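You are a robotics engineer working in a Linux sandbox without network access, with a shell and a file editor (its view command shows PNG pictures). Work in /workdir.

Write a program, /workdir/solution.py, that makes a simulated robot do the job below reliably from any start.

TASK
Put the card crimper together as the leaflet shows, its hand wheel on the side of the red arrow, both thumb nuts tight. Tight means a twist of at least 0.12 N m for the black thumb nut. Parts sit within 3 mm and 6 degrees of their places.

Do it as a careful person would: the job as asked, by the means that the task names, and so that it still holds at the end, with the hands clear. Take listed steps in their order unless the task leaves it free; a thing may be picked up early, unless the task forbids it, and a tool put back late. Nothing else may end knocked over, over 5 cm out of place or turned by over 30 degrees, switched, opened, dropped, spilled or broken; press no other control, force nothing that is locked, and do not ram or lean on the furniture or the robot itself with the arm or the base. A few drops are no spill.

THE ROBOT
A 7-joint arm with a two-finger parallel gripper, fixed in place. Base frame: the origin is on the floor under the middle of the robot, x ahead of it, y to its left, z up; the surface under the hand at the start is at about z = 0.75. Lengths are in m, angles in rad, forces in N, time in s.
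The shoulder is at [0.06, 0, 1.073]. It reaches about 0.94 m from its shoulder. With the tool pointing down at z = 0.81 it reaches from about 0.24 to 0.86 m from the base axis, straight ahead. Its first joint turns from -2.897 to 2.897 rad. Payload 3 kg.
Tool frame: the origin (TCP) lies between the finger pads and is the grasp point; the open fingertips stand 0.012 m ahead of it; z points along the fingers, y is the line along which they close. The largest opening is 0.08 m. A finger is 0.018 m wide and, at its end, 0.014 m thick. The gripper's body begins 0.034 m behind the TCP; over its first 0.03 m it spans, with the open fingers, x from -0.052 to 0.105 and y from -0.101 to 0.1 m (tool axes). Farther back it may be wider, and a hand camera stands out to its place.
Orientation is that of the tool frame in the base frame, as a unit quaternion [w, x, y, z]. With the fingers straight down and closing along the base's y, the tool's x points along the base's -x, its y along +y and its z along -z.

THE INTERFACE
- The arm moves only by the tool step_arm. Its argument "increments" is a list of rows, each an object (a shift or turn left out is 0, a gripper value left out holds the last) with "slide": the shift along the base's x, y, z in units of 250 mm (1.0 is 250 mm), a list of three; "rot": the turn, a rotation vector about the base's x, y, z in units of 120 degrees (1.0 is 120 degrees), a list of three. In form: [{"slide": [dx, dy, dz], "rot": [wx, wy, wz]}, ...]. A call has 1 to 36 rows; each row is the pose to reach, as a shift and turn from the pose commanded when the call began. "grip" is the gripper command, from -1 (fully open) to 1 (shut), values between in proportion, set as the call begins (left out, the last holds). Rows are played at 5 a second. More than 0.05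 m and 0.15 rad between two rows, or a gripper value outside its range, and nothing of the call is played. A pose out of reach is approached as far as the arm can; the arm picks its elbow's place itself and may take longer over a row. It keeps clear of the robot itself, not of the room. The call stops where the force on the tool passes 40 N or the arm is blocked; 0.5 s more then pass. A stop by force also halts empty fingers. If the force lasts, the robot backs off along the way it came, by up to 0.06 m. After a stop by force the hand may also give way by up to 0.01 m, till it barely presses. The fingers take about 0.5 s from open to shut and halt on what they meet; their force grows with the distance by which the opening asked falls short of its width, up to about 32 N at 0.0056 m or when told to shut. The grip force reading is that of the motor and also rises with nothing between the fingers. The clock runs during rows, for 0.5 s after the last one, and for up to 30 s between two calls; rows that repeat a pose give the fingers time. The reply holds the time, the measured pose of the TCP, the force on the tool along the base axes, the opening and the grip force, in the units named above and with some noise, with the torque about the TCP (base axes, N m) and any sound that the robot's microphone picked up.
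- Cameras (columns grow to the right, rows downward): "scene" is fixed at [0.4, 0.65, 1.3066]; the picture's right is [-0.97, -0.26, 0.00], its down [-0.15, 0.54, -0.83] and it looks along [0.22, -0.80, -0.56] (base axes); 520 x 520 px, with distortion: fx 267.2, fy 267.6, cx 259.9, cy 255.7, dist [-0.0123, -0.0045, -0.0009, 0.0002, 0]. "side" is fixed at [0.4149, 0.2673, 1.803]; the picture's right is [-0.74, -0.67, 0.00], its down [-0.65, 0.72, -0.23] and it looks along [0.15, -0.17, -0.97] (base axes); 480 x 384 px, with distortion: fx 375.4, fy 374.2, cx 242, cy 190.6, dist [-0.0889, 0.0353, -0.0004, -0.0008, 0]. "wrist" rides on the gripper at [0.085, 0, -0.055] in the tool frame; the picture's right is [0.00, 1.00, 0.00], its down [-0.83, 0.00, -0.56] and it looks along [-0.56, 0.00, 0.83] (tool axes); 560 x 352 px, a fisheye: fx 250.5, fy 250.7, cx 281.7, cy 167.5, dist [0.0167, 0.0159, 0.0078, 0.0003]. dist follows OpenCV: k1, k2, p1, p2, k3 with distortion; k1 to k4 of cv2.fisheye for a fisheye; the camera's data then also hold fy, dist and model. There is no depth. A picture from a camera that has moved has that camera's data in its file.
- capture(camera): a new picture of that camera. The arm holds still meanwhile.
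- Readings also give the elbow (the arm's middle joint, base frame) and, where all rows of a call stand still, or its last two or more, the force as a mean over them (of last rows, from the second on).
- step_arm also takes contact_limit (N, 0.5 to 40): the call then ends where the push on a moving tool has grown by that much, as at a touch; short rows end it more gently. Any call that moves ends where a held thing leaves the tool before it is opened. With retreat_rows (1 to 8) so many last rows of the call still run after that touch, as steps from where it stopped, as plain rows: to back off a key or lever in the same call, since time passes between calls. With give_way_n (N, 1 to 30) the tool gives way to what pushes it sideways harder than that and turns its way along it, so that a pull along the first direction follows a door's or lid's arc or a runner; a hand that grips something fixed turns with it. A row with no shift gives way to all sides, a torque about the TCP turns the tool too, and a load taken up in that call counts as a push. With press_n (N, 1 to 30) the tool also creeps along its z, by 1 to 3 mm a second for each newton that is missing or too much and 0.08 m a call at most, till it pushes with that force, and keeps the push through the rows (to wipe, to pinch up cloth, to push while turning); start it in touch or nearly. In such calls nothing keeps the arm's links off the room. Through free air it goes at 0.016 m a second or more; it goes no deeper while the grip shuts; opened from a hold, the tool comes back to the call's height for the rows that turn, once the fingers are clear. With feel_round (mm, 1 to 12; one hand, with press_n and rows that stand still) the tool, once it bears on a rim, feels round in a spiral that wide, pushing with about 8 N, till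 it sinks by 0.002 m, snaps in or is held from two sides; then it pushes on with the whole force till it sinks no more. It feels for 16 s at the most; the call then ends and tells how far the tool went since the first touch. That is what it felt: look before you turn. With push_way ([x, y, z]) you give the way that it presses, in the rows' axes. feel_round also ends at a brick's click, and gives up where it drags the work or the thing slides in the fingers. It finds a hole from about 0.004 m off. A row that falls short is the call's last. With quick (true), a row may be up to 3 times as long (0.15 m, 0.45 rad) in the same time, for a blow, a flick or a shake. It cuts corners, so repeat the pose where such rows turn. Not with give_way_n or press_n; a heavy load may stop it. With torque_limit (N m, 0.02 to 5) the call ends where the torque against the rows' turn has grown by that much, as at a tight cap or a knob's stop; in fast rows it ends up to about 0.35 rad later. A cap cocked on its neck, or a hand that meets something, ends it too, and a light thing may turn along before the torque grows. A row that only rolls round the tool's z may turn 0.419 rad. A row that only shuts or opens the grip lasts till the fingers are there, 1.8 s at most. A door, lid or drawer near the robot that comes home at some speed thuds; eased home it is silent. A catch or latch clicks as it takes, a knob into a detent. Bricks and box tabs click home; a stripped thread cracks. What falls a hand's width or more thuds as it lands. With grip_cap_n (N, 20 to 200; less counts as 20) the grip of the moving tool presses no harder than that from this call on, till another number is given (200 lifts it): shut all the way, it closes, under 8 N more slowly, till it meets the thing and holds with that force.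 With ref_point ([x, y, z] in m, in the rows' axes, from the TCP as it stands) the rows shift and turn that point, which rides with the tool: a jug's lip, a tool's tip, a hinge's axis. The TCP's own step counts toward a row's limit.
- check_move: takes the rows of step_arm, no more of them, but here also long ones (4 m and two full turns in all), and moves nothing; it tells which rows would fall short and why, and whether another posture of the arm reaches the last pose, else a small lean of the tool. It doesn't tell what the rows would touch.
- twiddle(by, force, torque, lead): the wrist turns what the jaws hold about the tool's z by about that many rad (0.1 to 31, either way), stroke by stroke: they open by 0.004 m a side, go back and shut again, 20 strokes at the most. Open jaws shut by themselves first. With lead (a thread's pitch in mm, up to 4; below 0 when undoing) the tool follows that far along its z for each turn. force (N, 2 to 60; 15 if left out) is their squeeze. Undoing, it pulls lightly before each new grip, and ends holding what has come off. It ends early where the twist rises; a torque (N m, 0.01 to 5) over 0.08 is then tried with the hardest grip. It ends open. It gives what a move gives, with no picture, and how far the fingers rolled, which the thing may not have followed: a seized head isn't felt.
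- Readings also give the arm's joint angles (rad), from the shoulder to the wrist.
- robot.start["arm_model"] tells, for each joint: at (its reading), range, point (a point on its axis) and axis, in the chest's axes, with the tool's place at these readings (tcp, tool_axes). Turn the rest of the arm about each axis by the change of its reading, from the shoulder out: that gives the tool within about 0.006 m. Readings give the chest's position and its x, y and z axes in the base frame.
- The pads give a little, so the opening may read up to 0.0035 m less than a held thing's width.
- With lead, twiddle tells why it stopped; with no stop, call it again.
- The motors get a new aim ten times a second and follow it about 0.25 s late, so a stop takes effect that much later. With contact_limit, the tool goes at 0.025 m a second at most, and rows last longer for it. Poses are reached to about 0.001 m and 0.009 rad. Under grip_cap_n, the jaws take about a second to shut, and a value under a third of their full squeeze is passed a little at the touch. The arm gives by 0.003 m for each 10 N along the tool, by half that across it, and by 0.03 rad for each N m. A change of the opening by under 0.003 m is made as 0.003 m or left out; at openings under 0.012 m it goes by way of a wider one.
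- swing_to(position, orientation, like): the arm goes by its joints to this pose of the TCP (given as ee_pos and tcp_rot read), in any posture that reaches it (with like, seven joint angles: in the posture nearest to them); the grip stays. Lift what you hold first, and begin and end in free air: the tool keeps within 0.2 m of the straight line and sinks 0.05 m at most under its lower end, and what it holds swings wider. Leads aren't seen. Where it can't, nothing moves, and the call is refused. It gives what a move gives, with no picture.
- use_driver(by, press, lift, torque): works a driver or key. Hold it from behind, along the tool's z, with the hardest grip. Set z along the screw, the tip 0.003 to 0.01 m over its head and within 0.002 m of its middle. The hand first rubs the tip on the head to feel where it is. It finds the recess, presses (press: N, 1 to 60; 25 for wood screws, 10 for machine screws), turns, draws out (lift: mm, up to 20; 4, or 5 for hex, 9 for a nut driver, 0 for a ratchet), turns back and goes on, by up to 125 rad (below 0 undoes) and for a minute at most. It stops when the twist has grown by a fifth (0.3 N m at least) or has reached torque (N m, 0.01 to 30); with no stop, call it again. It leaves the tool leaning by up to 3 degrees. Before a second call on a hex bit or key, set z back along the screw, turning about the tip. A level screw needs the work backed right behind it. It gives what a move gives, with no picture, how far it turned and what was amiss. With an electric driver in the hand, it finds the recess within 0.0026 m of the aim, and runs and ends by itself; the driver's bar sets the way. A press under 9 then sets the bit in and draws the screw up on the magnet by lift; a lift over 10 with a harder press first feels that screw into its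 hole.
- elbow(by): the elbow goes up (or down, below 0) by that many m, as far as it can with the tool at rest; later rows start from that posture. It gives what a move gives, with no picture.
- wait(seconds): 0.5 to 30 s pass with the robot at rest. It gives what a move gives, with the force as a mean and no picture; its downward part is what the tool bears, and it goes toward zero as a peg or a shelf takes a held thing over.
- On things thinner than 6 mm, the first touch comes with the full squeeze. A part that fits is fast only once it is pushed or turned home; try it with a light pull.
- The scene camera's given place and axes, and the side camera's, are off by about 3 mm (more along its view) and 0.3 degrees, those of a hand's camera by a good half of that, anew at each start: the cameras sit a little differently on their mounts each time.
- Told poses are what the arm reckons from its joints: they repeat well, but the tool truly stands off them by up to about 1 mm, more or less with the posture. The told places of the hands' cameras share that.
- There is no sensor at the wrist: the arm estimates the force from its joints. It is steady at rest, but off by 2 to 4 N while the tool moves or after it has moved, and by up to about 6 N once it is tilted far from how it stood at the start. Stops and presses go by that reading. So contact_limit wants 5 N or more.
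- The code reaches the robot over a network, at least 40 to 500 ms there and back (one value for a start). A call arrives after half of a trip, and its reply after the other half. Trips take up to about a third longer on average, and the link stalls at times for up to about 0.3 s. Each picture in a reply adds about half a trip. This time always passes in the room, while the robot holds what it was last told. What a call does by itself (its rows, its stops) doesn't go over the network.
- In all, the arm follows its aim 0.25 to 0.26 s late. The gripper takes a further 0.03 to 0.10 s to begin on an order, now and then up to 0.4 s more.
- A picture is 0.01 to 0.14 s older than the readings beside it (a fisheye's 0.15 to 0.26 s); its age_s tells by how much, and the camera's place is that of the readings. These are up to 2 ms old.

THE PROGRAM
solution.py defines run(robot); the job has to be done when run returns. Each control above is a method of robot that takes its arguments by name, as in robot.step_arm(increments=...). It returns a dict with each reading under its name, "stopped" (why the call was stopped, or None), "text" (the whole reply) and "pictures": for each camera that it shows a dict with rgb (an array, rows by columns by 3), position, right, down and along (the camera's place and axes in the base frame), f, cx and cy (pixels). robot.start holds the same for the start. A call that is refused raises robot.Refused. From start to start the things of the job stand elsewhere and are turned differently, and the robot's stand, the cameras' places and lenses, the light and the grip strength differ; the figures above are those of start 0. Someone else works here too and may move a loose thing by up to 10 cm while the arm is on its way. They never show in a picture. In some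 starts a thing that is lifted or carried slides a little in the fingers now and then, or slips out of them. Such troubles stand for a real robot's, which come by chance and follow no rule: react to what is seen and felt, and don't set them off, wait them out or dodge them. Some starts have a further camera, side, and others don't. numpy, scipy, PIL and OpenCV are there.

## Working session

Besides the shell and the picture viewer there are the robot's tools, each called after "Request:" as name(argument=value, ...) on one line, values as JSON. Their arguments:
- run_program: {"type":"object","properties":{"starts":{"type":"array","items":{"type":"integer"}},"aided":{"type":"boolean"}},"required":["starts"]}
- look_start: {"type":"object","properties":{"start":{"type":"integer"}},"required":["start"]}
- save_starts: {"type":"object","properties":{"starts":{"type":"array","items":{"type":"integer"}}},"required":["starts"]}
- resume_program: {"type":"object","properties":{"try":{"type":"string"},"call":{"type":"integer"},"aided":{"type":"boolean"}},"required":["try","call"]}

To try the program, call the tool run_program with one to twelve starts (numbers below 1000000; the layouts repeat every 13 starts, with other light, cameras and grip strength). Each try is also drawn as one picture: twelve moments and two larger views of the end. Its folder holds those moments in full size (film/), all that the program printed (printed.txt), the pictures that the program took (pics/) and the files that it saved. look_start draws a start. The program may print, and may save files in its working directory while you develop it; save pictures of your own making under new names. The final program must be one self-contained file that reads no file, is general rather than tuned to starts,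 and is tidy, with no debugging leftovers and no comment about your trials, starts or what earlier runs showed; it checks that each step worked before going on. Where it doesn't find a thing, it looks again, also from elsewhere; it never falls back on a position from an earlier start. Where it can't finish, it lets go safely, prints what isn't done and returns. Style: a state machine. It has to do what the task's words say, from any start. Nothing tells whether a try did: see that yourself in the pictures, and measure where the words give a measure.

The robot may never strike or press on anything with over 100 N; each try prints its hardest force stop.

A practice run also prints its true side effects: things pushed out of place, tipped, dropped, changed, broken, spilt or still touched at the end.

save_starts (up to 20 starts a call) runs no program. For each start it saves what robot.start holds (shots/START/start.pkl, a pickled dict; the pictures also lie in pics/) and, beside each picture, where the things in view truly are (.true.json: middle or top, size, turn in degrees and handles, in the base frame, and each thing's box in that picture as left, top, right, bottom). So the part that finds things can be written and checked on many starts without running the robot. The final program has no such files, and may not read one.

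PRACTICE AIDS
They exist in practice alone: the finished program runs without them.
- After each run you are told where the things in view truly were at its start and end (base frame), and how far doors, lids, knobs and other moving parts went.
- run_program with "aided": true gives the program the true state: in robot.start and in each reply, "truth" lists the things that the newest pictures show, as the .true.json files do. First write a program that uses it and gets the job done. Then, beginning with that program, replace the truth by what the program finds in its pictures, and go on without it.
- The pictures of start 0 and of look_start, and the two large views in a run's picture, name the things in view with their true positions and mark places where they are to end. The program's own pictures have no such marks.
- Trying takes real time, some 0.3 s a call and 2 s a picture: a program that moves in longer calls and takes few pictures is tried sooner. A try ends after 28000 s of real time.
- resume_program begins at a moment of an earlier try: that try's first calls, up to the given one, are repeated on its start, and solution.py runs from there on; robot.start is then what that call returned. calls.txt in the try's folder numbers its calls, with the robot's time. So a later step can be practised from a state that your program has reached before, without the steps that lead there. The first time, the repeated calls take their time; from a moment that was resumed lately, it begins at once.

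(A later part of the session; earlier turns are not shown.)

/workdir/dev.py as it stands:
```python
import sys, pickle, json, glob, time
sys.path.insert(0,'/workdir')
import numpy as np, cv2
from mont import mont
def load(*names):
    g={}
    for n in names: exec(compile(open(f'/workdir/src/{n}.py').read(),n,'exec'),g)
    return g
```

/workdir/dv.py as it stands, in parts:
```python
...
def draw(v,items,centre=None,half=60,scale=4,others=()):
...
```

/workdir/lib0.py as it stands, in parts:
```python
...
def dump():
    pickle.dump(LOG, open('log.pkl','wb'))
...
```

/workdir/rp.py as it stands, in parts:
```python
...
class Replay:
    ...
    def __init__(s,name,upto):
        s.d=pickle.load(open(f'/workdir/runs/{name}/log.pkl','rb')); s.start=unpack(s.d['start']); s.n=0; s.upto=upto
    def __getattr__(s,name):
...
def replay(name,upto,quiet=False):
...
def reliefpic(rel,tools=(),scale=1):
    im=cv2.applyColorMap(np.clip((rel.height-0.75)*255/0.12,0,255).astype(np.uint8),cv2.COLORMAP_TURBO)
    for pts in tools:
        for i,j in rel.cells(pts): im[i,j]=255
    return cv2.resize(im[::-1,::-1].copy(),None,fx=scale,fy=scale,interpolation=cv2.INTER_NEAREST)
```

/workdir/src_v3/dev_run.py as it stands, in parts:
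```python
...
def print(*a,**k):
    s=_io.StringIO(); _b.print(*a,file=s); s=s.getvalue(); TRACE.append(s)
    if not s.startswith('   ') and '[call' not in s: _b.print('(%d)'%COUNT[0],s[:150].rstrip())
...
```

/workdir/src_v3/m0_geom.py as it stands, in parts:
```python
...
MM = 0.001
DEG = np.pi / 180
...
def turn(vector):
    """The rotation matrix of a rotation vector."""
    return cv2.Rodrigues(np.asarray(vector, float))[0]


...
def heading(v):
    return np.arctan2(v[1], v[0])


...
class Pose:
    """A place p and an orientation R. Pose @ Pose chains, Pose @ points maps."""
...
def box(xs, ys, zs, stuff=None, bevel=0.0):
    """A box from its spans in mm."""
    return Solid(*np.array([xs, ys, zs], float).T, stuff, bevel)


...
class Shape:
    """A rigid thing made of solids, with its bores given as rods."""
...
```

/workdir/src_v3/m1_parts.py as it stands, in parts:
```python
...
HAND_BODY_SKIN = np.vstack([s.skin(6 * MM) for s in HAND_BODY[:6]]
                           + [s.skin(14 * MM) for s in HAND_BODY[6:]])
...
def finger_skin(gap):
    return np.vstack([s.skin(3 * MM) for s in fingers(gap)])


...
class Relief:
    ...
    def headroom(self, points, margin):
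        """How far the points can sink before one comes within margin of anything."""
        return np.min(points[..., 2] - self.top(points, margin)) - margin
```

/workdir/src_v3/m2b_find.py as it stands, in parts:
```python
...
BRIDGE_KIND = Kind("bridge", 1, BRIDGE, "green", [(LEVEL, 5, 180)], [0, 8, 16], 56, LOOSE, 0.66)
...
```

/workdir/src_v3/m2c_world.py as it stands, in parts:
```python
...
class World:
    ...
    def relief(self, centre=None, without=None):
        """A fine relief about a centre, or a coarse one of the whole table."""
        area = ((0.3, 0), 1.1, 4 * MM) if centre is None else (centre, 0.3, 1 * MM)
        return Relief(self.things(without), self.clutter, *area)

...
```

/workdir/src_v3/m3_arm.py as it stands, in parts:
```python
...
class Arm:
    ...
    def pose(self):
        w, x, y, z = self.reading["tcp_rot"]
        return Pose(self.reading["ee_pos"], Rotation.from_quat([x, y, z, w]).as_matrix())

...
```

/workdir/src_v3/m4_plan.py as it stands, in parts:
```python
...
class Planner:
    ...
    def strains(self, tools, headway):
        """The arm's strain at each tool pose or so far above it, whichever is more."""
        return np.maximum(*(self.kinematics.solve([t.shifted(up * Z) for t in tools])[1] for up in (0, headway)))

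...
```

Request:
run_program(starts=[100,101,102,103,104,105,106,107,108,109,110,111], aided=true)

```text
start 100: the program ran to its end; ended at 894 s after 280 calls; force stops 0; side effects: none; picture: runs/019_start100/film.png
truly, at the start (base frame, m): crimper frame middle [0.61, 0.05, 0.82], turned -97.0 degrees; hand wheel roller middle [0.721, 0.347, 0.785], turned -81.0 degrees; plain roller middle [0.636, 0.344, 0.785], turned -81.0 degrees; brass pressure block middle [0.546, -0.221, 0.759], turned -94.0 degrees; brass pressure block middle [0.645, -0.256, 0.773], turned 155.0 degrees; crimper bridge middle [0.708, -0.22, 0.771], turned -90.0 degrees; black thumb nut middle [0.639, -0.132, 0.766], turned -96.0 degrees; black thumb nut middle [0.579, -0.308, 0.76], turned 134.0 degrees; bridge board middle [0.668, -0.22, 0.758], turned -90.0 degrees
truly, at the end (base frame, m): crimper frame middle [0.609, 0.05, 0.82], turned -97.0 degrees; hand wheel roller middle [0.608, 0.039, 0.794], turned -97.0 degrees; plain roller middle [0.61, 0.05, 0.83], turned -97.0 degrees; brass pressure block middle [0.618, 0.119, 0.851], turned -97.0 degrees; brass pressure block middle [0.6, -0.02, 0.851], turned 83.0 degrees; crimper bridge middle [0.608, 0.049, 0.871], turned 83.0 degrees; black thumb nut middle [0.619, -0.022, 0.885], turned 115.0 degrees; black thumb nut middle [0.599, 0.122, 0.885], turned 132.0 degrees; crimper leaflet middle [0.877, -0.006, 0.883], turned -92.0 degrees; bridge board middle [0.668, -0.22, 0.758], turned -90.0 degrees
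(280) The crimper is together and both thumb nuts are tight.

start 101: the program ran to its end; ended at 884 s after 277 calls; force stops 0; side effects: none; picture: runs/019_start101/film.png
truly, at the start (base frame, m): crimper frame middle [0.545, 0.117, 0.82], turned 91.0 degrees; hand wheel roller middle [0.714, 0.413, 0.785], turned -94.0 degrees; plain roller middle [0.631, 0.43, 0.785], turned -94.0 degrees; brass pressure block middle [0.587, -0.137, 0.773], turned 141.0 degrees; brass pressure block middle [0.762, -0.113, 0.765], turned 78.0 degrees; crimper bridge middle [0.702, -0.138, 0.771], turned -89.0 degrees; black thumb nut middle [0.638, -0.022, 0.761], turned 19.0 degrees; black thumb nut middle [0.62, -0.188, 0.766], turned -129.0 degrees; roller cradle middle [0.672, 0.417, 0.769], turned -94.0 degrees
truly, at the end (base frame, m): crimper frame middle [0.544, 0.117, 0.82], turned 91.0 degrees; hand wheel roller middle [0.544, 0.128, 0.794], turned 91.0 degrees; plain roller middle [0.544, 0.117, 0.83], turned -89.0 degrees; brass pressure block middle [0.543, 0.187, 0.851], turned 91.0 degrees; brass pressure block middle [0.546, 0.047, 0.851], turned 92.0 degrees; crimper bridge middle [0.545, 0.117, 0.871], turned -89.0 degrees; black thumb nut middle [0.565, 0.048, 0.885], turned -23.0 degrees; black thumb nut middle [0.523, 0.187, 0.885], turned 177.0 degrees; roller cradle middle [0.672, 0.417, 0.769], turned -94.0 degrees
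(277) The crimper is together and both thumb nuts are tight.

start 102: the program ran to its end; ended at 1642 s after 806 calls; force stops 0; side effects: none; picture: runs/019_start102/film.png
truly, at the start (base frame, m): crimper frame middle [0.61, 0.1, 0.82], turned 102.0 degrees; hand wheel roller middle [0.708, 0.39, 0.785], turned -89.0 degrees; plain roller middle [0.624, 0.399, 0.785], turned -89.0 degrees; brass pressure block middle [0.546, -0.155, 0.759], turned 69.0 degrees; brass pressure block middle [0.681, -0.323, 0.759], turned 10.0 degrees; crimper bridge middle [0.707, -0.174, 0.771], turned -92.0 degrees; black thumb nut middle [0.629, -0.145, 0.766], turned -165.0 degrees; black thumb nut middle [0.589, -0.254, 0.766], turned -122.0 degrees; bridge board middle [0.667, -0.172, 0.758], turned -92.0 degrees
truly, at the end (base frame, m): crimper frame middle [0.61, 0.1, 0.82], turned 102.0 degrees; hand wheel roller middle [0.607, 0.111, 0.794], turned 102.0 degrees; plain roller middle [0.61, 0.1, 0.83], turned -78.0 degrees; brass pressure block middle [0.595, 0.168, 0.851], turned -78.0 degrees; brass pressure block middle [0.623, 0.032, 0.851], turned 102.0 degrees; crimper bridge middle [0.707, -0.174, 0.771], turned -92.0 degrees; black thumb nut middle [0.512, -0.21, 0.758], turned -42.0 degrees; black thumb nut middle [0.509, -0.132, 0.758], turned -63.0 degrees; bridge board middle [0.667, -0.172, 0.758], turned -92.0 degrees; crimper leaflet middle [0.882, -0.015, 0.883], turned -94.0 degrees
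(183) align: stopped in row 9: the held thing left the tool; the commanded pose is now the measured one
(227) pick: the brass block has slipped out
(306) set_down: stopped in row 17: the held thing left the tool; the commanded pose is now the measured one
(377) choose: the hand has no room to take the bridge
(411) choose: the hand has no room to take the bridge
(445) choose: the hand has no room to take the bridge
(493) choose: the hand has no room to take the bridge
(528) choose: the hand has no room to take the bridge
(564) choose: the hand has no room to take the bridge
(612) choose: the hand has no room to take the bridge
(648) choose: the hand has no room to take the bridge
(684) choose: the hand has no room to take the bridge
(732) choose: the hand has no room to take the bridge
(768) choose: the hand has no room to take the bridge
(804) choose: the hand has no room to take the bridge
(806) Not done: fitting the bridge, fitting a thumb nut, fitting a thumb nut, the last check of the thumb nuts

start 103: the program ran to its end; ended at 1209 s after 471 calls; force stops 0; side effects: none; picture: runs/019_start103/film.png
truly, at the start (base frame, m): crimper frame middle [0.381, 0.458, 0.82], turned 82.0 degrees; hand wheel roller middle [0.33, 0.769, 0.785], turned -35.0 degrees; plain roller middle [0.134, 0.608, 0.768], turned 141.0 degrees; brass pressure block middle [0.71, 0.3, 0.773], turned -159.0 degrees; brass pressure block middle [0.594, 0.454, 0.773], turned 105.0 degrees; crimper bridge middle [0.704, 0.402, 0.771], turned -55.0 degrees; black thumb nut middle [0.614, 0.393, 0.766], turned 162.0 degrees; black thumb nut middle [0.666, 0.282, 0.766], turned 71.0 degrees; bridge board middle [0.671, 0.379, 0.758], turned -55.0 degrees
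truly, at the end (base frame, m): crimper frame middle [0.38, 0.458, 0.82], turned 82.0 degrees; hand wheel roller middle [0.382, 0.468, 0.794], turned 82.0 degrees; plain roller middle [0.38, 0.458, 0.83], turned 82.0 degrees; brass pressure block middle [0.39, 0.528, 0.851], turned -98.0 degrees; brass pressure block middle [0.371, 0.389, 0.851], turned 82.0 degrees; crimper bridge middle [0.381, 0.458, 0.871], turned -98.0 degrees; black thumb nut middle [0.371, 0.53, 0.885], turned 35.0 degrees; black thumb nut middle [0.39, 0.386, 0.885], turned -72.0 degrees; roller cradle middle [0.305, 0.735, 0.769], turned -35.0 degrees; crimper leaflet middle [0.568, 0.792, 0.883], turned -42.0 degrees; bridge board middle [0.671, 0.38, 0.758], turned -55.0 degrees
(86) align: stopped in row 5: the held thing left the tool; the commanded pose is now the measured one
(160) align: stopped in row 8: the held thing left the tool; the commanded pose is now the measured one
(332) align: the thumb nut sits askew in the fingers
(336) align: the thumb nut sits askew in the fingers
(340) align: the thumb nut sits askew in the fingers
(390) align: stopped in row 17: the held thing left the tool; the commanded pose is now the measured one
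(471) The crimper is together and both thumb nuts are tight.

start 104: the program ran to its end; ended at 995 s after 308 calls; force stops 0; side effects: none; picture: runs/019_start104/film.png
truly, at the start (base frame, m): crimper frame middle [0.638, 0.068, 0.82], turned -9.0 degrees; hand wheel roller middle [0.758, 0.336, 0.785], turned -99.0 degrees; plain roller middle [0.619, 0.357, 0.774], turned -10.0 degrees; brass pressure block middle [0.685, -0.277, 0.773], turned 71.0 degrees; brass pressure block middle [0.723, -0.125, 0.773], turned -106.0 degrees; crimper bridge middle [0.778, -0.213, 0.771], turned -92.0 degrees; black thumb nut middle [0.626, -0.221, 0.758], turned 98.0 degrees; black thumb nut middle [0.659, -0.055, 0.758], turned -74.0 degrees; roller cradle middle [0.717, 0.344, 0.769], turned -99.0 degrees
truly, at the end (base frame, m): crimper frame middle [0.638, 0.069, 0.82], turned -9.0 degrees; hand wheel roller middle [0.649, 0.066, 0.794], turned -9.0 degrees; plain roller middle [0.639, 0.069, 0.83], turned -9.0 degrees; brass pressure block middle [0.57, 0.079, 0.851], turned 171.0 degrees; brass pressure block middle [0.708, 0.057, 0.851], turned -9.0 degrees; crimper bridge middle [0.638, 0.068, 0.871], turned 171.0 degrees; black thumb nut middle [0.566, 0.061, 0.885], turned 158.0 degrees; black thumb nut middle [0.711, 0.076, 0.885], turned -121.0 degrees; crimper leaflet middle [0.929, 0.185, 0.883], turned -91.0 degrees; roller cradle middle [0.717, 0.344, 0.769], turned -99.0 degrees; bridge board middle [0.738, -0.211, 0.758], turned -92.0 degrees
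(174) pick: the bridge has slipped out
(308) The crimper is together and both thumb nuts are tight.

start 105: the program ran to its end; ended at 952 s after 333 calls; force stops 0; side effects: none; picture: runs/019_start105/film.png
truly, at the start (base frame, m): crimper frame middle [0.474, -0.396, 0.82], turned -66.0 degrees; hand wheel roller middle [0.811, -0.214, 0.776], turned -8.0 degrees; plain roller middle [0.7, -0.113, 0.776], turned -128.0 degrees; brass pressure block middle [0.339, -0.549, 0.773], turned -140.0 degrees; brass pressure block middle [0.319, -0.591, 0.773], turned 140.0 degrees; crimper bridge middle [0.383, -0.626, 0.771], turned -132.0 degrees; black thumb nut middle [0.377, -0.506, 0.766], turned -132.0 degrees; black thumb nut middle [0.239, -0.594, 0.762], turned -175.0 degrees; bridge board middle [0.353, -0.599, 0.758], turned -132.0 degrees
truly, at the end (base frame, m): crimper frame middle [0.474, -0.395, 0.82], turned -66.0 degrees; hand wheel roller middle [0.479, -0.406, 0.794], turned -66.0 degrees; plain roller middle [0.474, -0.395, 0.83], turned -66.0 degrees; brass pressure block middle [0.502, -0.46, 0.851], turned -66.0 degrees; brass pressure block middle [0.446, -0.332, 0.851], turned -66.0 degrees; crimper bridge middle [0.473, -0.395, 0.871], turned 114.0 degrees; black thumb nut middle [0.52, -0.452, 0.885], turned -106.0 degrees; black thumb nut middle [0.429, -0.339, 0.885], turned -133.0 degrees; crimper leaflet middle [0.638, -0.66, 0.883], turned -138.0 degrees; bridge board middle [0.354, -0.599, 0.758], turned -132.0 degrees; roller cradle middle [0.721, -0.189, 0.769], turned -142.0 degrees
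(109) examine: the brass block is not where it was seen
(333) The crimper is together and both thumb nuts are tight.

start 106: the program ran to its end; ended at 949 s after 279 calls; force stops 0; side effects: none; picture: runs/019_start106/film.png
truly, at the start (base frame, m): crimper frame middle [0.64, 0.005, 0.82], turned -151.0 degrees; hand wheel roller middle [0.752, 0.358, 0.776], turned 47.0 degrees; plain roller middle [0.627, 0.309, 0.785], turned -92.0 degrees; brass pressure block middle [0.577, -0.259, 0.765], turned -82.0 degrees; brass pressure block middle [0.623, -0.248, 0.773], turned -82.0 degrees; crimper bridge middle [0.708, -0.22, 0.771], turned -90.0 degrees; black thumb nut middle [0.607, -0.142, 0.766], turned -135.0 degrees; black thumb nut middle [0.623, -0.305, 0.766], turned -90.0 degrees; roller cradle middle [0.669, 0.298, 0.769], turned -92.0 degrees; teal t-shirt middle [0.675, 0.581, 0.782], its own corners (two of the hem, then the upper outer ends) [[0.754, 0.585, 0.751], [0.682, 0.577, 0.751], [0.626, 0.679, 0.751], [0.73, 0.504, 0.751]], the middle of its top edge [0.591, 0.604, 0.755], 20% lying open
truly, at the end (base frame, m): crimper frame middle [0.64, 0.006, 0.82], turned -151.0 degrees; hand wheel roller middle [0.63, 0.0, 0.794], turned -151.0 degrees; plain roller middle [0.64, 0.006, 0.83], turned -151.0 degrees; brass pressure block middle [0.701, 0.04, 0.851], turned -150.0 degrees; brass pressure block middle [0.578, -0.029, 0.851], turned 29.0 degrees; crimper bridge middle [0.64, 0.005, 0.871], turned 29.0 degrees; black thumb nut middle [0.588, -0.045, 0.885], turned -145.0 degrees; black thumb nut middle [0.692, 0.056, 0.885], turned -40.0 degrees; bridge board middle [0.668, -0.22, 0.758],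 turned -90.0 degrees; crimper leaflet middle [0.924, 0.005, 0.883], turned -92.0 degrees
(279) The crimper is together and both thumb nuts are tight.

start 107: the program ran to its end; ended at 996 s after 336 calls; force stops 0; side effects: none; picture: runs/019_start107/film.png
truly, at the start (base frame, m): crimper frame middle [0.671, 0.196, 0.82], turned 91.0 degrees; hand wheel roller middle [0.72, 0.463, 0.785], turned -80.0 degrees; plain roller middle [0.597, 0.477, 0.776], turned 155.0 degrees; brass pressure block middle [0.568, -0.031, 0.759], turned -94.0 degrees; brass pressure block middle [0.668, -0.172, 0.773], turned 148.0 degrees; crimper bridge middle [0.727, -0.078, 0.771], turned -92.0 degrees; black thumb nut middle [0.684, 0.052, 0.758], turned 178.0 degrees; black thumb nut middle [0.648, 0.056, 0.763], turned -8.0 degrees; roller cradle middle [0.679, 0.457, 0.769], turned -80.0 degrees
truly, at the end (base frame, m): crimper frame middle [0.67, 0.197, 0.82], turned 91.0 degrees; hand wheel roller middle [0.67, 0.207, 0.794], turned 91.0 degrees; plain roller middle [0.67, 0.197, 0.83], turned -89.0 degrees; brass pressure block middle [0.672, 0.127, 0.851], turned -89.0 degrees; brass pressure block middle [0.669, 0.267, 0.851], turned -89.0 degrees; crimper bridge middle [0.671, 0.196, 0.871], turned -89.0 degrees; black thumb nut middle [0.65, 0.266, 0.885], turned -94.0 degrees; black thumb nut middle [0.691, 0.127, 0.885], turned 113.0 degrees; roller cradle middle [0.679, 0.457, 0.769], turned -80.0 degrees; crimper leaflet middle [0.933, 0.173, 0.883], turned -91.0 degrees
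(336) The crimper is together and both thumb nuts are tight.

start 108: the program ran to its end; ended at 1252 s after 456 calls; force stops 0; side effects: none; picture: runs/019_start108/film.png
truly, at the start (base frame, m): crimper frame middle [0.565, 0.007, 0.82], turned 169.0 degrees; hand wheel roller middle [0.8, 0.203, 0.771], turned -84.0 degrees; plain roller middle [0.564, 0.244, 0.773], turned 32.0 degrees; brass pressure block middle [0.703, -0.391, 0.765], turned -52.0 degrees; brass pressure block middle [0.61, -0.204, 0.773], turned 114.0 degrees; crimper bridge middle [0.71, -0.249, 0.771], turned -94.0 degrees; black thumb nut middle [0.596, -0.254, 0.766], turned -67.0 degrees; black thumb nut middle [0.616, -0.301, 0.766], turned 80.0 degrees
truly, at the end (base frame, m): crimper frame middle [0.564, 0.007, 0.82], turned 169.0 degrees; hand wheel roller middle [0.554, 0.009, 0.794], turned 169.0 degrees; plain roller middle [0.565, 0.007, 0.83], turned 169.0 degrees; brass pressure block middle [0.633, -0.008, 0.851], turned -11.0 degrees; brass pressure block middle [0.496, 0.02, 0.851], turned 169.0 degrees; crimper bridge middle [0.565, 0.006, 0.871], turned -11.0 degrees; black thumb nut middle [0.492, 0.001, 0.885], turned 160.0 degrees; black thumb nut middle [0.637, 0.012, 0.885], turned 159.0 degrees; roller cradle middle [0.667, 0.216, 0.769], turned -90.0 degrees; bridge board middle [0.67, -0.247, 0.758], turned -94.0 degrees
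(177) align: the bridge sits askew in the fingers
(181) align: the bridge sits askew in the fingers
(185) align: the bridge sits askew in the fingers
(250) align: the bridge sits askew in the fingers
(254) align: the bridge sits askew in the fingers
(258) align: the bridge sits askew in the fingers
(262) set_down: stopped in row 17: the held thing left the tool; the commanded pose is now the measured one
(270) verify: the bridge is not at its seat
(310) pick: the bridge has slipped out
(456) The crimper is together and both thumb nuts are tight.

start 109: the program ran to its end; ended at 1165 s after 391 calls; force stops 0; side effects: none; picture: runs/019_start109/film.png
truly, at the start (base frame, m): crimper frame middle [0.476, 0.608, 0.82], turned 62.0 degrees; hand wheel roller middle [0.318, 0.842, 0.785], turned -67.0 degrees; plain roller middle [0.223, 0.786, 0.776], turned -100.0 degrees; brass pressure block middle [0.579, 0.337, 0.762], turned 40.0 degrees; brass pressure block middle [0.596, 0.424, 0.773], turned -137.0 degrees; crimper bridge middle [0.656, 0.486, 0.771], turned -45.0 degrees; black thumb nut middle [0.56, 0.498, 0.766], turned -164.0 degrees; black thumb nut middle [0.661, 0.385, 0.766], turned 79.0 degrees
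truly, at the end (base frame, m): crimper frame middle [0.454, 0.578, 0.82], turned 63.0 degrees; hand wheel roller middle [0.459, 0.588, 0.794], turned 63.0 degrees; plain roller middle [0.455, 0.578, 0.83], turned -117.0 degrees; brass pressure block middle [0.422, 0.516, 0.851], turned -118.0 degrees; brass pressure block middle [0.487, 0.641, 0.851], turned 63.0 degrees; crimper bridge middle [0.455, 0.578, 0.871], turned 62.0 degrees; black thumb nut middle [0.439, 0.507, 0.885], turned -70.0 degrees; black thumb nut middle [0.47, 0.649, 0.885], turned 145.0 degrees; crimper leaflet middle [0.642, 0.803, 0.883], turned -44.0 degrees; bridge board middle [0.628, 0.458, 0.758], turned -45.0 degrees; roller cradle middle [0.28, 0.827, 0.769], turned -67.0 degrees
(200) align: stopped in row 10: the held thing left the tool; the commanded pose is now the measured one
(295) pick: the thumb nut has moved
(391) The crimper is together and both thumb nuts are tight.

start 110: the program ran to its end; ended at 892 s after 304 calls; force stops 0; side effects: none; picture: runs/019_start110/film.png
truly, at the start (base frame, m): crimper frame middle [0.57, 0.006, 0.82], turned -15.0 degrees; hand wheel roller middle [0.725, 0.233, 0.785], turned -96.0 degrees; plain roller middle [0.642, 0.253, 0.785], turned -96.0 degrees; brass pressure block middle [0.701, -0.151, 0.765], turned 1.0 degrees; brass pressure block middle [0.645, -0.308, 0.773], turned 18.0 degrees; crimper bridge middle [0.712, -0.312, 0.771], turned -111.0 degrees; black thumb nut middle [0.662, -0.203, 0.766], turned -111.0 degrees; black thumb nut middle [0.574, -0.312, 0.76], turned 139.0 degrees
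truly, at the end (base frame, m): crimper frame middle [0.57, 0.006, 0.82], turned -15.0 degrees; hand wheel roller middle [0.58, 0.003, 0.794], turned -16.0 degrees; plain roller middle [0.571, 0.006, 0.83], turned -15.0 degrees; brass pressure block middle [0.638, -0.013, 0.851], turned -15.0 degrees; brass pressure block middle [0.503, 0.025, 0.851], turned -15.0 degrees; crimper bridge middle [0.57, 0.007, 0.871], turned 165.0 degrees; black thumb nut middle [0.642, 0.006, 0.885], turned -8.0 degrees; black thumb nut middle [0.497, 0.006, 0.885], turned 142.0 degrees; crimper leaflet middle [0.915, -0.039, 0.883], turned -92.0 degrees; roller cradle middle [0.683, 0.238, 0.769], turned -96.0 degrees; bridge board middle [0.675, -0.298, 0.758], turned -111.0 degrees
(202) pick: the thumb nut has moved
(304) The crimper is together and both thumb nuts are tight.

start 111: the program ran to its end; ended at 847 s after 264 calls; force stops 0; side effects: none; picture: runs/019_start111/film.png
truly, at the start (base frame, m): crimper frame middle [0.422, 0.475, 0.82], turned -21.0 degrees; hand wheel roller middle [0.329, 0.765, 0.785], turned -57.0 degrees; plain roller middle [0.116, 0.663, 0.768], turned -64.0 degrees; brass pressure block middle [0.676, 0.305, 0.773], turned -54.0 degrees; brass pressure block middle [0.622, 0.262, 0.765], turned 32.0 degrees; crimper bridge middle [0.722, 0.37, 0.771], turned -51.0 degrees; black thumb nut middle [0.607, 0.325, 0.766], turned -51.0 degrees; black thumb nut middle [0.729, 0.269, 0.766], turned 32.0 degrees
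truly, at the end (base frame, m): crimper frame middle [0.422, 0.475, 0.82], turned -21.0 degrees; hand wheel roller middle [0.432, 0.471, 0.794], turned -21.0 degrees; plain roller middle [0.423, 0.476, 0.83], turned -21.0 degrees; brass pressure block middle [0.487, 0.449, 0.851], turned -21.0 degrees; brass pressure block middle [0.357, 0.5, 0.851], turned 159.0 degrees; crimper bridge middle [0.422, 0.474, 0.871], turned 159.0 degrees; black thumb nut middle [0.494, 0.467, 0.885], turned 161.0 degrees; black thumb nut middle [0.35, 0.483, 0.885], turned -84.0 degrees; crimper leaflet middle [0.627, 0.745, 0.883], turned -44.0 degrees; bridge board middle [0.691, 0.345, 0.758], turned -51.0 degrees
(264) The crimper is together and both thumb nuts are tight.
```

```bash
cd /workdir; grep -n "" runs/019_start102/trace.txt | sed -n 95,260p | cut -c1-170
```

```text
95:   last look 0.76 [-0.37 -0.22 -0.05  8.3   0.99 -0.06]
96:   gap 0.0225 [0.1 0.1 1.4]
97:SET_DOWN [call 163, t 359, cpu 70] 
98:   hold 0 [0.75 0.75 0.  ] [ 0.22 -0.01  0.11 -0.9  -0.35  0.28]
99:CHOOSE [call 170, t 376, cpu 70] 
100:EXAMINE [call 170, t 376, cpu 70] 
101:   examine brass block 0.79 [ 506.41 -174.84  763.94] [-0.  0.  1.]
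102:   plan 0.82 False [ 0.  0. 13.] [ 0.  0. -1.] 0.039 [0.62 0.03 0.85]
103:PICK [call 175, t 384, cpu 73] [-0.35  0.23 -0.01  2.43 -0.1   0.55 -0.61]
104:   last look 0.82 [-0.88  0.48  0.07  3.53  1.99 -2.89]
105:   gap 0.0228 [-0.4  0.3  1.7]
106:ALIGN [call 182, t 399, cpu 73] [-0.61  0.34  0.2   2.46 -0.2   0.36 -1.95]
107:   [183 step_arm] stopped in row 9: the held thing left the tool; the commanded pose is now the measured one [] {'wrist_force': [-0.7, 0.0, 0.6], 'ft_torque': [0.11, 
108:align: stopped in row 9: the held thing left the tool; the commanded pose is now the measured one
109:RECOVER [call 183, t 401, cpu 73] 
110:OVERVIEW [call 186, t 407, cpu 73] 
111:   frame 0.73 True [ 0.19  0.59 -0.24  3.59  4.22 -4.04]
112:CALIBRATE [call 203, t 427, cpu 74] 
113:   found 0.87455803 0.8432529355444132 mount [ 2.06  0.16  0.64 -4.76 -7.16  1.92]
114:    bridge 0.76 [ 708.09 -173.59  769.81]
115:    brass block 0.5 [ 549.98 -143.19  763.62]
116:    thumb nut 0.81 [ 628.36 -143.7   766.98]
117:    thumb nut 0.83 [ 588.41 -253.16  765.36]
118:    board 0.65 [666.94 390.02 749.23]
119:    board 0.58 [ 666.82 -172.09  749.95]
120:   fittings [0.21 0.76 0.11 0.11]
121:   fittings [0.11 0.1  0.06 1.46]
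122:HAUL [call 213, t 448, cpu 88] 
123:CHOOSE [call 213, t 448, cpu 88] 
124:EXAMINE [call 213, t 448, cpu 88] 
125:   examine brass block 0.6 [ 550.71 -143.87  764.61] [-0. -0.  1.]
126:   plan 0.8 False [ 0.  0. 13.] [ 0.  0. -1.] 0.039 [0.62 0.03 0.85]
127:PICK [call 220, t 475, cpu 92] [-0.48  0.31  0.2   2.31 -0.21  0.6  -0.53]
128:   last look 0.8 [-0.06  0.17 -0.09  2.68 -2.94 -1.48]
129:   gap 0.0228 [0.2 1.8 0.5]
130:   [227 step_arm] stopped in row 6: the held thing left the tool; the commanded pose is now the measured one [] {'wrist_force': [-0.2, 0.6, 0.2], 'ft_torque': [0.13, 
131:pick: the brass block has slipped out
132:RECOVER [call 227, t 490, cpu 92] 
133:OVERVIEW [call 230, t 497, cpu 92] 
134:   frame 0.78 True [ 0.31  0.75 -1.2   2.09 -0.54 -8.53]
135:CALIBRATE [call 247, t 518, cpu 93] 
136:   found 0.85813206 0.8351501728485669 mount [ 2.06  0.16  0.64 -4.76 -7.16  1.92]
137:    bridge 0.74 [ 707.62 -173.73  770.32]
138:    brass block 0.53 [ 551.42 -143.25  764.37]
139:    thumb nut 0.74 [ 627.31 -142.96  767.45]
140:    thumb nut 0.83 [ 588.03 -254.1   764.17]
141:    board 0.61 [666.53 390.1  748.91]
142:    board 0.52 [ 667.12 -172.16  749.64]
143:   fittings [0.19 0.74 0.12 0.11]
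144:   fittings [0.08 0.1  0.05 1.21]
145:HAUL [call 257, t 538, cpu 111] 
146:CHOOSE [call 257, t 538, cpu 111] 
147:EXAMINE [call 257, t 538, cpu 111] 
148:   examine brass block 0.61 [ 550.86 -143.52  764.64] [-0. -0.  1.]
149:   plan 0.8 False [ 0.  0. 13.] [ 0.  0. -1.] 0.039 [0.62 0.03 0.85]
150:PICK [call 264, t 568, cpu 114] [-0.41  0.31  0.13  2.31 -0.16  0.6  -0.56]
151:   last look 0.79 [-0.3  -0.25 -0.13  4.89 -5.06  4.46]
152:   gap 0.0228 [ 1.   0.4 -0.1]
153:ALIGN [call 271, t 583, cpu 115] [-0.58  0.4   0.26  2.35 -0.23  0.41 -1.34]
154:   hold 0 [0.83 0.79 0.26] [ 0.14  0.01 -0.14  1.13  0.86 -2.38]
155:   hold 0 [0.83 0.78 0.25] [ 0.05  0.01 -0.03 -0.44 -0.1  -0.64]
156:   frame 0.68 True [0.28 0.38 0.88 2.62 0.97 7.06]
157:   hold 0 [0.85 0.79 0.2 ] [ 0.14  0.01 -0.04 -0.53  0.59 -0.4 ]
158:   frame 0.69 True [-0.05  0.19 -0.81  1.5   3.07 -5.1 ]
159:INSERT [call 278, t 596, cpu 116] [-0.16  0.33  0.22  2.16 -0.11  0.66 -0.07]
160:   lowered False -0.5 [-0.4 -0.3  4. ]
161:RELEASE [call 280, t 601, cpu 116] 
162:VERIFY [call 282, t 605, cpu 116] 
163:   frame 0.82 True [ 0.32 -0.11  0.16 -1.45 -2.68 -1.94]
164:   over [0.68, 0.62]
165:   verify 0.68 [-0.58  0.1  -1.08] 1.4
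166:CHOOSE [call 287, t 614, cpu 117] 
167:EXAMINE [call 287, t 614, cpu 117] 
168:   examine bridge 0.81 [ 706.88 -173.61  771.24] [-0. -0.  1.]
169:CHOOSE [call 292, t 624, cpu 121] 
170:EXAMINE [call 292, t 624, cpu 121] 
171:   examine thumb nut 0.86 [ 629.03 -144.07  766.82] [-0.  0.  1.]
172:   plan 0.38 True [0.  0.  8.5] [-0. -0. -1.] 0.043 [ 0.51 -0.21  0.76]
173:PICK [call 297, t 637, cpu 126] [-0.43  0.48  0.2   2.03 -0.22  0.72 -0.54]
174:   last look 0.83 [ 0.16 -1.   -0.13 -0.49  2.35  0.  ]
175:   gap 0.0267 [-0.5  0.7 -1.2]
176:SET_DOWN [call 304, t 655, cpu 126] 
177:   [306 step_arm] stopped in row 17: the held thing left the tool; the commanded pose is now the measured one [] {'wrist_force': [0.4, -0.2, 0.2], 'ft_torque': [0.18,
178:set_down: stopped in row 17: the held thing left the tool; the commanded pose is now the measured one
179:RECOVER [call 306, t 666, cpu 126] 
180:SWEEP [call 309, t 674, cpu 126] 
181:   frame 0.65 True [-1.25  0.32 -0.79  1.75  2.36 -3.42]
182:OVERVIEW [call 322, t 692, cpu 127] 
183:CALIBRATE [call 339, t 712, cpu 128] 
184:   found 0.8713721 0.8328822793568956 mount [ 2.06  0.16  0.64 -4.76 -7.16  1.92]
185:    bridge 0.81 [ 705.98 -173.71  771.3 ]
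186:    thumb nut 0.89 [ 589.78 -254.7   764.49]
187:    thumb nut 0.87 [ 514.03 -209.72  756.65]
188:    board 0.62 [ 668.34 -172.13  749.56]
189:    board 0.63 [667.92 390.12 749.38]
190:   fittings [0.12 0.13 0.18 0.66]
191:   fittings [0.02 1.39 0.13 0.11]
192:HAUL [call 348, t 730, cpu 138] 
193:CHOOSE [call 348, t 730, cpu 138] 
194:EXAMINE [call 348, t 730, cpu 138] 
195:   examine bridge 0.8 [ 707.03 -173.44  771.21] [-0. -0.  1.]
196:CHOOSE [call 354, t 752, cpu 142] 
197:EXAMINE [call 354, t 752, cpu 142] 
198:   examine thumb nut 0.89 [ 588.76 -253.96  766.73] [-0.  0.  1.]
199:   plan 0.4 True [ 0.  -0.   8.5] [-0.  0. -1.] 0.043 [ 0.51 -0.13  0.76]
200:PICK [call 359, t 766, cpu 148] [-0.32  0.48 -0.12  2.02  0.    0.7  -0.68]
201:   last look 0.88 [-0.16 -0.27 -0.08 -1.79 -1.77 -0.01]
202:   gap 0.0269 [-1.   1.3  0.4]
203:SET_DOWN [call 366, t 782, cpu 149] 
204:   hold 0 [0.91 0.88 0.05] [-0.06  0.04 -0.08  1.83 -1.45 -0.02]
205:CHOOSE [call 372, t 794, cpu 149] 
206:EXAMINE [call 372, t 794, cpu 149] 
207:   examine bridge 0.81 [ 707.15 -173.58  771.35] [-0.  0.  1.]
208:CHOOSE [call 377, t 803, cpu 153] 
209:choose: the hand has no room to take the bridge
210:RECOVER [call 377, t 803, cpu 153] 
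211:OVERVIEW [call 379, t 810, cpu 153] 
212:   frame 0.69 True [  0.4    1.15  -0.77   2.09   0.51 -10.95]
213:CALIBRATE [call 396, t 829, cpu 154] 
214:   found 0.8792442 0.8431863875847535 mount [ 2.06  0.16  0.64 -4.76 -7.16  1.92]
215:    bridge 0.73 [ 707.8  -173.02  769.36]
216:    thumb nut 0.94 [ 508.13 -128.92  759.26]
217:    thumb nut 0.92 [ 510.52 -207.23  759.47]
218:    board 0.62 [ 665.1  -171.89  749.89]
219:    board 0.6 [666.09 390.94 749.54]
220:   fittings [0.1  0.1  0.17 0.71]
221:   fittings [0.01 1.4  0.1  0.09]
222:HAUL [call 405, t 848, cpu 164] 
223:CHOOSE [call 405, t 848, cpu 164] 
224:EXAMINE [call 405, t 848, cpu 164] 
225:   examine bridge 0.8 [ 706.79 -173.57  771.27] [-0. -0.  1.]
226:CHOOSE [call 411, t 871, cpu 167] 
227:choose: the hand has no room to take the bridge
228:RECOVER [call 411, t 871, cpu 167] 
229:OVERVIEW [call 413, t 877, cpu 167] 
230:   frame 0.72 True [ 0.21  0.43 -1.49  1.19  1.9  -3.34]
231:CALIBRATE [call 430, t 896, cpu 168] 
232:   found 0.8854202 0.8424370720132233 mount [ 2.06  0.16  0.64 -4.76 -7.16  1.92]
233:    bridge 0.77 [ 706.62 -173.82  770.95]
234:    thumb nut 0.89 [ 511.76 -209.56  756.85]
235:    thumb nut 0.83 [ 509.3  -130.14  757.12]
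236:    board 0.54 [ 666.21 -172.13  749.84]
237:    board 0.6 [667.4  390.38 749.43]
238:   fittings [0.1  0.11 0.19 0.75]
239:   fittings [0.03 1.48 0.1  0.11]
240:HAUL [call 439, t 915, cpu 178] 
241:CHOOSE [call 439, t 915, cpu 178] 
242:EXAMINE [call 439, t 915, cpu 178] 
243:   examine bridge 0.77 [ 707.1  -173.69  771.39] [-0. -0.  1.]
244:CHOOSE [call 445, t 937, cpu 182] 
245:choose: the hand has no room to take the bridge
246:RECOVER [call 445, t 937, cpu 182] 
247:SWEEP [call 447, t 944, cpu 182] 
248:   frame 0.61 True [-0.29 -0.05 -1.98  1.5   4.14 -4.43]
249:OVERVIEW [call 460, t 964, cpu 183] 
250:CALIBRATE [call 477, t 984, cpu 184] 
251:   found 0.8589944 0.8265698174463855 mount [ 2.06  0.16  0.64 -4.76 -7.16  1.92]
252:    bridge 0.77 [ 707.57 -173.64  769.77]
253:    thumb nut 0.78 [ 512.39 -209.76  756.06]
254:    thumb nut 0.81 [ 508.28 -129.    759.49]
255:    board 0.58 [667.43 389.35 749.69]
256:    board 0.55 [ 667.15 -172.08  749.31]
257:   fittings [0.17 0.72 0.12 0.11]
258:   fittings [0.1  0.11 0.03 1.19]
259:HAUL [call 486, t 1002, cpu 194] 
260:CHOOSE [call 486, t 1002, cpu 194] 
```

View /workdir/runs/019_start102/film.png

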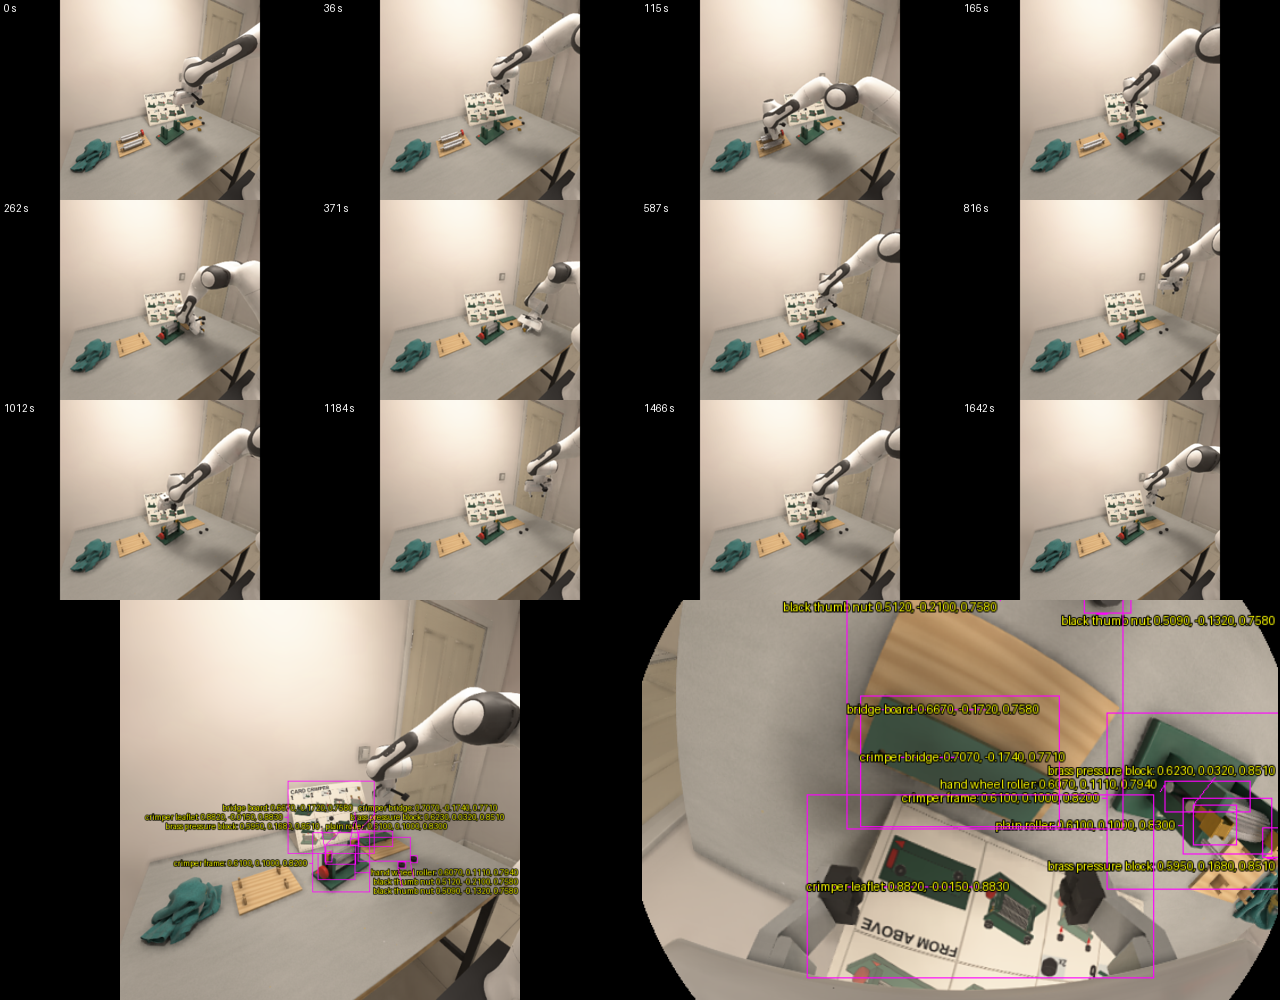

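```bash
cd /workdir && cat > t26.py <<'EOF'
from rp import *
J=replay('019_start102',377,True)
w=J.world; P=J.planner
print('leaflet',w.leaflet.pose.p,np.degrees(heading(w.leaflet.pose.R[:,0])),'middle',w.leaflet.pose@(0,0.156,0))
part=[t for t in w.loose if t.kind is BRIDGE_KIND][0]
print(part.pose.p,part.pose.R[:,0],len(w.clutter),w.clutter[np.linalg.norm(w.clutter-part.pose.p,axis=1)<0.3])
around=w.relief(part.pose.p)
for g in J.steps[4].grasps:
    tool=part.pose@g.pose
    if abs(g.pose.p[2]-0.003)<1e-6:
        print(g.pose.p*1000,g.pose.R[:,2].round(2),[round(around.headroom(tool@HAND_BODY_SKIN,m*MM)*1000) for m in (12,5,2)],[round(around.headroom(tool@finger_skin(0.066),m*MM)*1000) for m in (3,2,1)],P.strains([tool],0.05))
tool=part.pose@J.steps[4].grasps[0].pose
cv2.imwrite('v/a.png',reliefpic(around,[tool@HAND_BODY_SKIN],1.5))
pickle.dump(None,open('/dev/null','wb'))
EOF
OMP_NUM_THREADS=1 python3 t26.py
```

```text
leaflet [ 0.783 -0.019  0.75 ] -95.50000000000003 middle [ 0.86  -0.026  0.885]
[ 0.707 -0.174  0.771] [0.048 0.999 0.   ] 30 []
[0. 0. 3.] [ 0.  0. -1.] [-51, -32, -24] [2, 3, 4] [0.]
[-15.   0.   3.] [ 0.  0. -1.] [-52, -33, -25] [2, 3, 4] [0.]
[15.  0.  3.] [ 0.  0. -1.] [-49, -30, -22] [2, 3, 4] [0.]
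[-30.   0.   3.] [ 0.  0. -1.] [-53, -34, -26] [-6, 3, 4] [0.]
[30.  0.  3.] [ 0.  0. -1.] [-48, -29, -21] [-6, -5, 4] [0.]
[0. 0. 3.] [-0.21  0.   -0.98] [-52, -33, -25] [0, 1, 2] [0.036]
[-15.   0.   3.] [-0.21  0.   -0.98] [-53, -34, -26] [0, 1, 2] [0.035]
[15.  0.  3.] [-0.21  0.   -0.98] [-51, -32, -24] [0, 1, 2] [0.036]
[-30.   0.   3.] [-0.21  0.   -0.98] [-53, -34, -26] [-5, -3, -2] [0.035]
[30.  0.  3.] [-0.21  0.   -0.98] [-49, -30, -21] [0, 1, 2] [0.036]
[0. 0. 3.] [-0.41  0.   -0.91] [-58, -39, -31] [-1, 0, 1] [0.132]
[-15.   0.   3.] [-0.41  0.   -0.91] [-59, -40, -31] [-1, 0, 1] [0.133]
[15.  0.  3.] [-0.41  0.   -0.91] [-57, -38, -30] [-1, 0, 1] [0.131]
[-30.   0.   3.] [-0.41  0.   -0.91] [-61, -42, -34] [-4, -1, 1] [0.134]
[30.  0.  3.] [-0.41  0.   -0.91] [-55, -36, -27] [-1, 0, 1] [0.129]
[0. 0. 3.] [ 0.21  0.   -0.98] [-57, -38, -29] [0, 1, 2] [0.025]
[-15.   0.   3.] [ 0.21  0.   -0.98] [-57, -38, -30] [0, 1, 2] [0.024]
[15.  0.  3.] [ 0.21  0.   -0.98] [-56, -37, -29] [0, 1, 2] [0.026]
[-30.   0.   3.] [ 0.21  0.   -0.98] [-60, -41, -33] [0, 1, 2] [0.023]
[30.  0.  3.] [ 0.21  0.   -0.98] [-53, -34, -26] [-5, -4, -2] [0.027]
[0. 0. 3.] [ 0.  0. -1.] [-51, -32, -24] [2, 3, 4] [0.]
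[-15.   0.   3.] [ 0.  0. -1.] [-52, -33, -25] [2, 3, 4] [0.]
[15.  0.  3.] [ 0.  0. -1.] [-49, -30, -22] [2, 3, 4] [0.]
[-30.   0.   3.] [ 0.  0. -1.] [-53, -34, -26] [-6, 3, 4] [0.]
[30.  0.  3.] [ 0.  0. -1.] [-48, -29, -21] [-6, -5, 4] [0.]
[0. 0. 3.] [ 0.21 -0.   -0.98] [-57, -38, -29] [0, 1, 2] [0.025]
[-15.   0.   3.] [ 0.21 -0.   -0.98] [-57, -38, -30] [0, 1, 2] [0.024]
[15.  0.  3.] [ 0.21 -0.   -0.98] [-56, -37, -29] [0, 1, 2] [0.026]
[-30.   0.   3.] [ 0.21 -0.   -0.98] [-60, -41, -33] [0, 1, 2] [0.023]
[30.  0.  3.] [ 0.21 -0.   -0.98] [-53, -34, -26] [-5, -4, -2] [0.027]
[0. 0. 3.] [ 0.41 -0.   -0.91] [-64, -45, -37] [-1, 0, 1] [0.075]
[-15.   0.   3.] [ 0.41 -0.   -0.91] [-65, -46, -38] [-1, 0, 1] [0.072]
[15.  0.  3.] [ 0.41 -0.   -0.91] [-62, -43, -34] [-1, 0, 1] [0.078]
[-30.   0.   3.] [ 0.41 -0.   -0.91] [-64, -45, -37] [-1, 0, 1] [0.069]
[30.  0.  3.] [ 0.41 -0.   -0.91] [-61, -42, -34] [-4, -2, -1] [0.082]
[0. 0. 3.] [-0.21  0.   -0.98] [-52, -33, -25] [0, 1, 2] [0.246]
[-15.   0.   3.] [-0.21  0.   -0.98] [-53, -34, -26] [0, 1, 2] [0.195]
[15.  0.  3.] [-0.21  0.   -0.98] [-51, -32, -24] [0, 1, 2] [0.302]
[-30.   0.   3.] [-0.21  0.   -0.98] [-53, -34, -26] [-5, -3, -2] [0.151]
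[30.  0.  3.] [-0.21  0.   -0.98] [-49, -30, -21] [0, 1, 2] [0.364]
```

```bash
cd /workdir && cat > t27.py <<'EOF'
from rp import *
import sys,glob
for name in sys.argv[1:]:
    d=pickle.load(open(f'runs/{name}/log.pkl','rb'))
    tr=[t for c in d['calls'] if not isinstance(c[2],str) for t in (c[2].get('truth') or []) if 'leaflet' in t['name']]
    J=replay(name,31,True); w=J.world
    if not tr or not w.leaflet: print(name,bool(tr),bool(w.leaflet)); continue
    t=tr[0]; R=turn(t['yaw']*DEG*Z)
    print(name,t['size'],'foot in true axes',((w.leaflet.pose.p-t['centre'])@R*1000).round(1),'yaw err',round((np.degrees(heading(w.leaflet.pose.R[:,0]))-t['yaw']+180)%360-180,1))
EOF
(OMP_NUM_THREADS=1 python3 t27.py 019_start10{0,1,2,3,4,5} 018_start{2,7,8,9} > o1.txt 2>&1 &  OMP_NUM_THREADS=1 python3 t27.py 019_start1{06,07,08,09,10,11} 018_start1{0,1,2} > o2.txt 2>&1; wait); cat o1.txt o2.txt; grep -n -A12 "examine bridge" runs/018_start11/trace.txt | cut -c1-150
```

```text
019_start100 [0.42, 0.193, 0.265] foot in true axes [   0.3 -101.4 -133. ] yaw err -0.5
019_start101 [0.42, 0.193, 0.265] foot in true axes [  -0.4  -98.9 -133. ] yaw err 0.0
019_start102 [0.42, 0.193, 0.265] foot in true axes [  10.8  -98.9 -133. ] yaw err -1.5
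019_start103 [0.42, 0.193, 0.265] foot in true axes [   1.   -86.4 -133. ] yaw err -0.5
019_start104 [0.42, 0.193, 0.265] foot in true axes [   1.9  -99.4 -133. ] yaw err 1.0
019_start105 [0.42, 0.193, 0.265] foot in true axes [ -22.6 -115.2 -133. ] yaw err -3.0
018_start2 [0.42, 0.193, 0.265] foot in true axes [   2.  -102.4 -133. ] yaw err 1.0
018_start7 [0.42, 0.193, 0.265] foot in true axes [   0.1 -100.5 -133. ] yaw err -1.0
018_start8 [0.42, 0.193, 0.265] foot in true axes [   2.8 -103.6 -133. ] yaw err 0.0
018_start9 [0.42, 0.193, 0.265] foot in true axes [   3.6  -98.9 -133. ] yaw err 1.5
019_start106 [0.42, 0.193, 0.265] foot in true axes [   2.6  -96.5 -133. ] yaw err 0.5
019_start107 [0.42, 0.193, 0.265] foot in true axes [   0.4  -94.1 -133. ] yaw err 0.0
019_start108 [0.42, 0.193, 0.265] foot in true axes [   0.1 -100.3 -133. ] yaw err -1.0
019_start109 [0.42, 0.193, 0.265] foot in true axes [  -2.3  -97.9 -133. ] yaw err 0.5
019_start110 [0.42, 0.193, 0.265] foot in true axes [  -2.1  -95.4 -133. ] yaw err 0.5
019_start111 [0.42, 0.193, 0.265] foot in true axes [  -3.   -91.8 -133. ] yaw err 0.5
018_start10 [0.42, 0.193, 0.265] foot in true axes [   1.3 -102.6 -133. ] yaw err 0.5
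018_start11 [0.42, 0.193, 0.265] foot in true axes [   0.1  -98.5 -133. ] yaw err -1.0
018_start12 [0.42, 0.193, 0.265] foot in true axes [   0.3  -87.6 -133. ] yaw err -1.0
119:   examine bridge 0.79 [ 706.87 -173.71  770.76] [-0. -0.  1.]
120-   plan 6.13 True [-61.03  -0.    10.82] [ 0.34 -0.   -0.94] 0.07200000000000001 [ 0.51 -0.17  0.76]
121-PICK [call 207, t 445, cpu 80] [-0.22  0.55 -0.07  1.75 -0.02  0.9  -0.7 ]
122-   last look 0.91 [ 0.26  0.66 -0.05  2.62  1.09 -0.77]
123-   gap 0.0559 [ 0.6 -1.3 -0.1]
124-SET_DOWN [call 214, t 462, cpu 80] 
125-   hold 2 [0.29 0.25 0.68] [ 4.99  0.23  0.12  7.9  85.06 10.36]
126-CHOOSE [call 220, t 472, cpu 80] 
127-EXAMINE [call 220, t 472, cpu 80] 
128:   examine bridge 0.86 [ 506.84 -167.95  755.09] [-0. -0.  1.]
129-   plan 1.42 False [0. 0. 9.] [ 0.  0. -1.] 0.07200000000000001 [0.61 0.1  0.87]
130-PICK [call 225, t 483, cpu 82] [-0.37  0.1  -0.02  2.49 -0.1   0.61 -0.64]
131-   last look 0.84 [-0.33  0.59 -0.29  0.93 -1.07 -2.07]
132-   gap 0.0558 [ 0.8 -0.8 -0.5]
133-ALIGN [call 232, t 497, cpu 82] [-0.52  0.37  0.14  2.46 -0.16  0.32 -1.78]
134-   hold 0 [0.77 0.73 0.72] [ 0.31 -0.03  0.06  0.04 -1.34 -3.18]
135-   hold 0 [0.7  0.66 0.6 ] [-0.05  0.02  0.02 -0.67 -0.38  0.19]
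136-   frame 0.59 [-0.57  0.59 -0.27  1.46  1.08  0.46]
137-   hold 0 [0.74 0.71 0.7 ] [-0.02  0.01  0.02 -0.01 -0.35  0.05]
138-   frame 0.52 [-0.04  0.05  0.    0.51  0.54  0.21]
139-INSERT [call 239, t 507, cpu 83] [-0.2   0.28  0.38  2.18 -0.16  0.71 -1.48]
140-   lowered True 0.1 [ 0.3 -1.7 -1.9]
```

```bash
cd /workdir && cat > t28.py <<'EOF'
from rp import *
import sys
J=replay(sys.argv[1],39,True); w=J.world
d=pickle.load(open(f'runs/{sys.argv[1]}/log.pkl','rb'))
t=[t for c in d['calls'] if not isinstance(c[2],str) for t in (c[2].get('truth') or []) if 'leaflet' in t['name']][0]
R=turn(t['yaw']*DEG*Z)
pose=Pose(np.array(t['centre'])+R@[0,-0.0965,-0.133],R@turn(60*DEG*X))
S=Shape([box((-210,210),(0,305),(-1,0))],6*MM)
ims=[draw(J.V[n],[(S,pose)],None,scale=1.4) for n in list(J.V)[6:14:2]+list(J.V)[14:18:2]]
cv2.imwrite('v/a.png',np.vstack([np.hstack(ims[k:k+2]) for k in (0,2,4)]))
EOF
OMP_NUM_THREADS=1 python3 t28.py 019_start102
```

```text
(no output)
```

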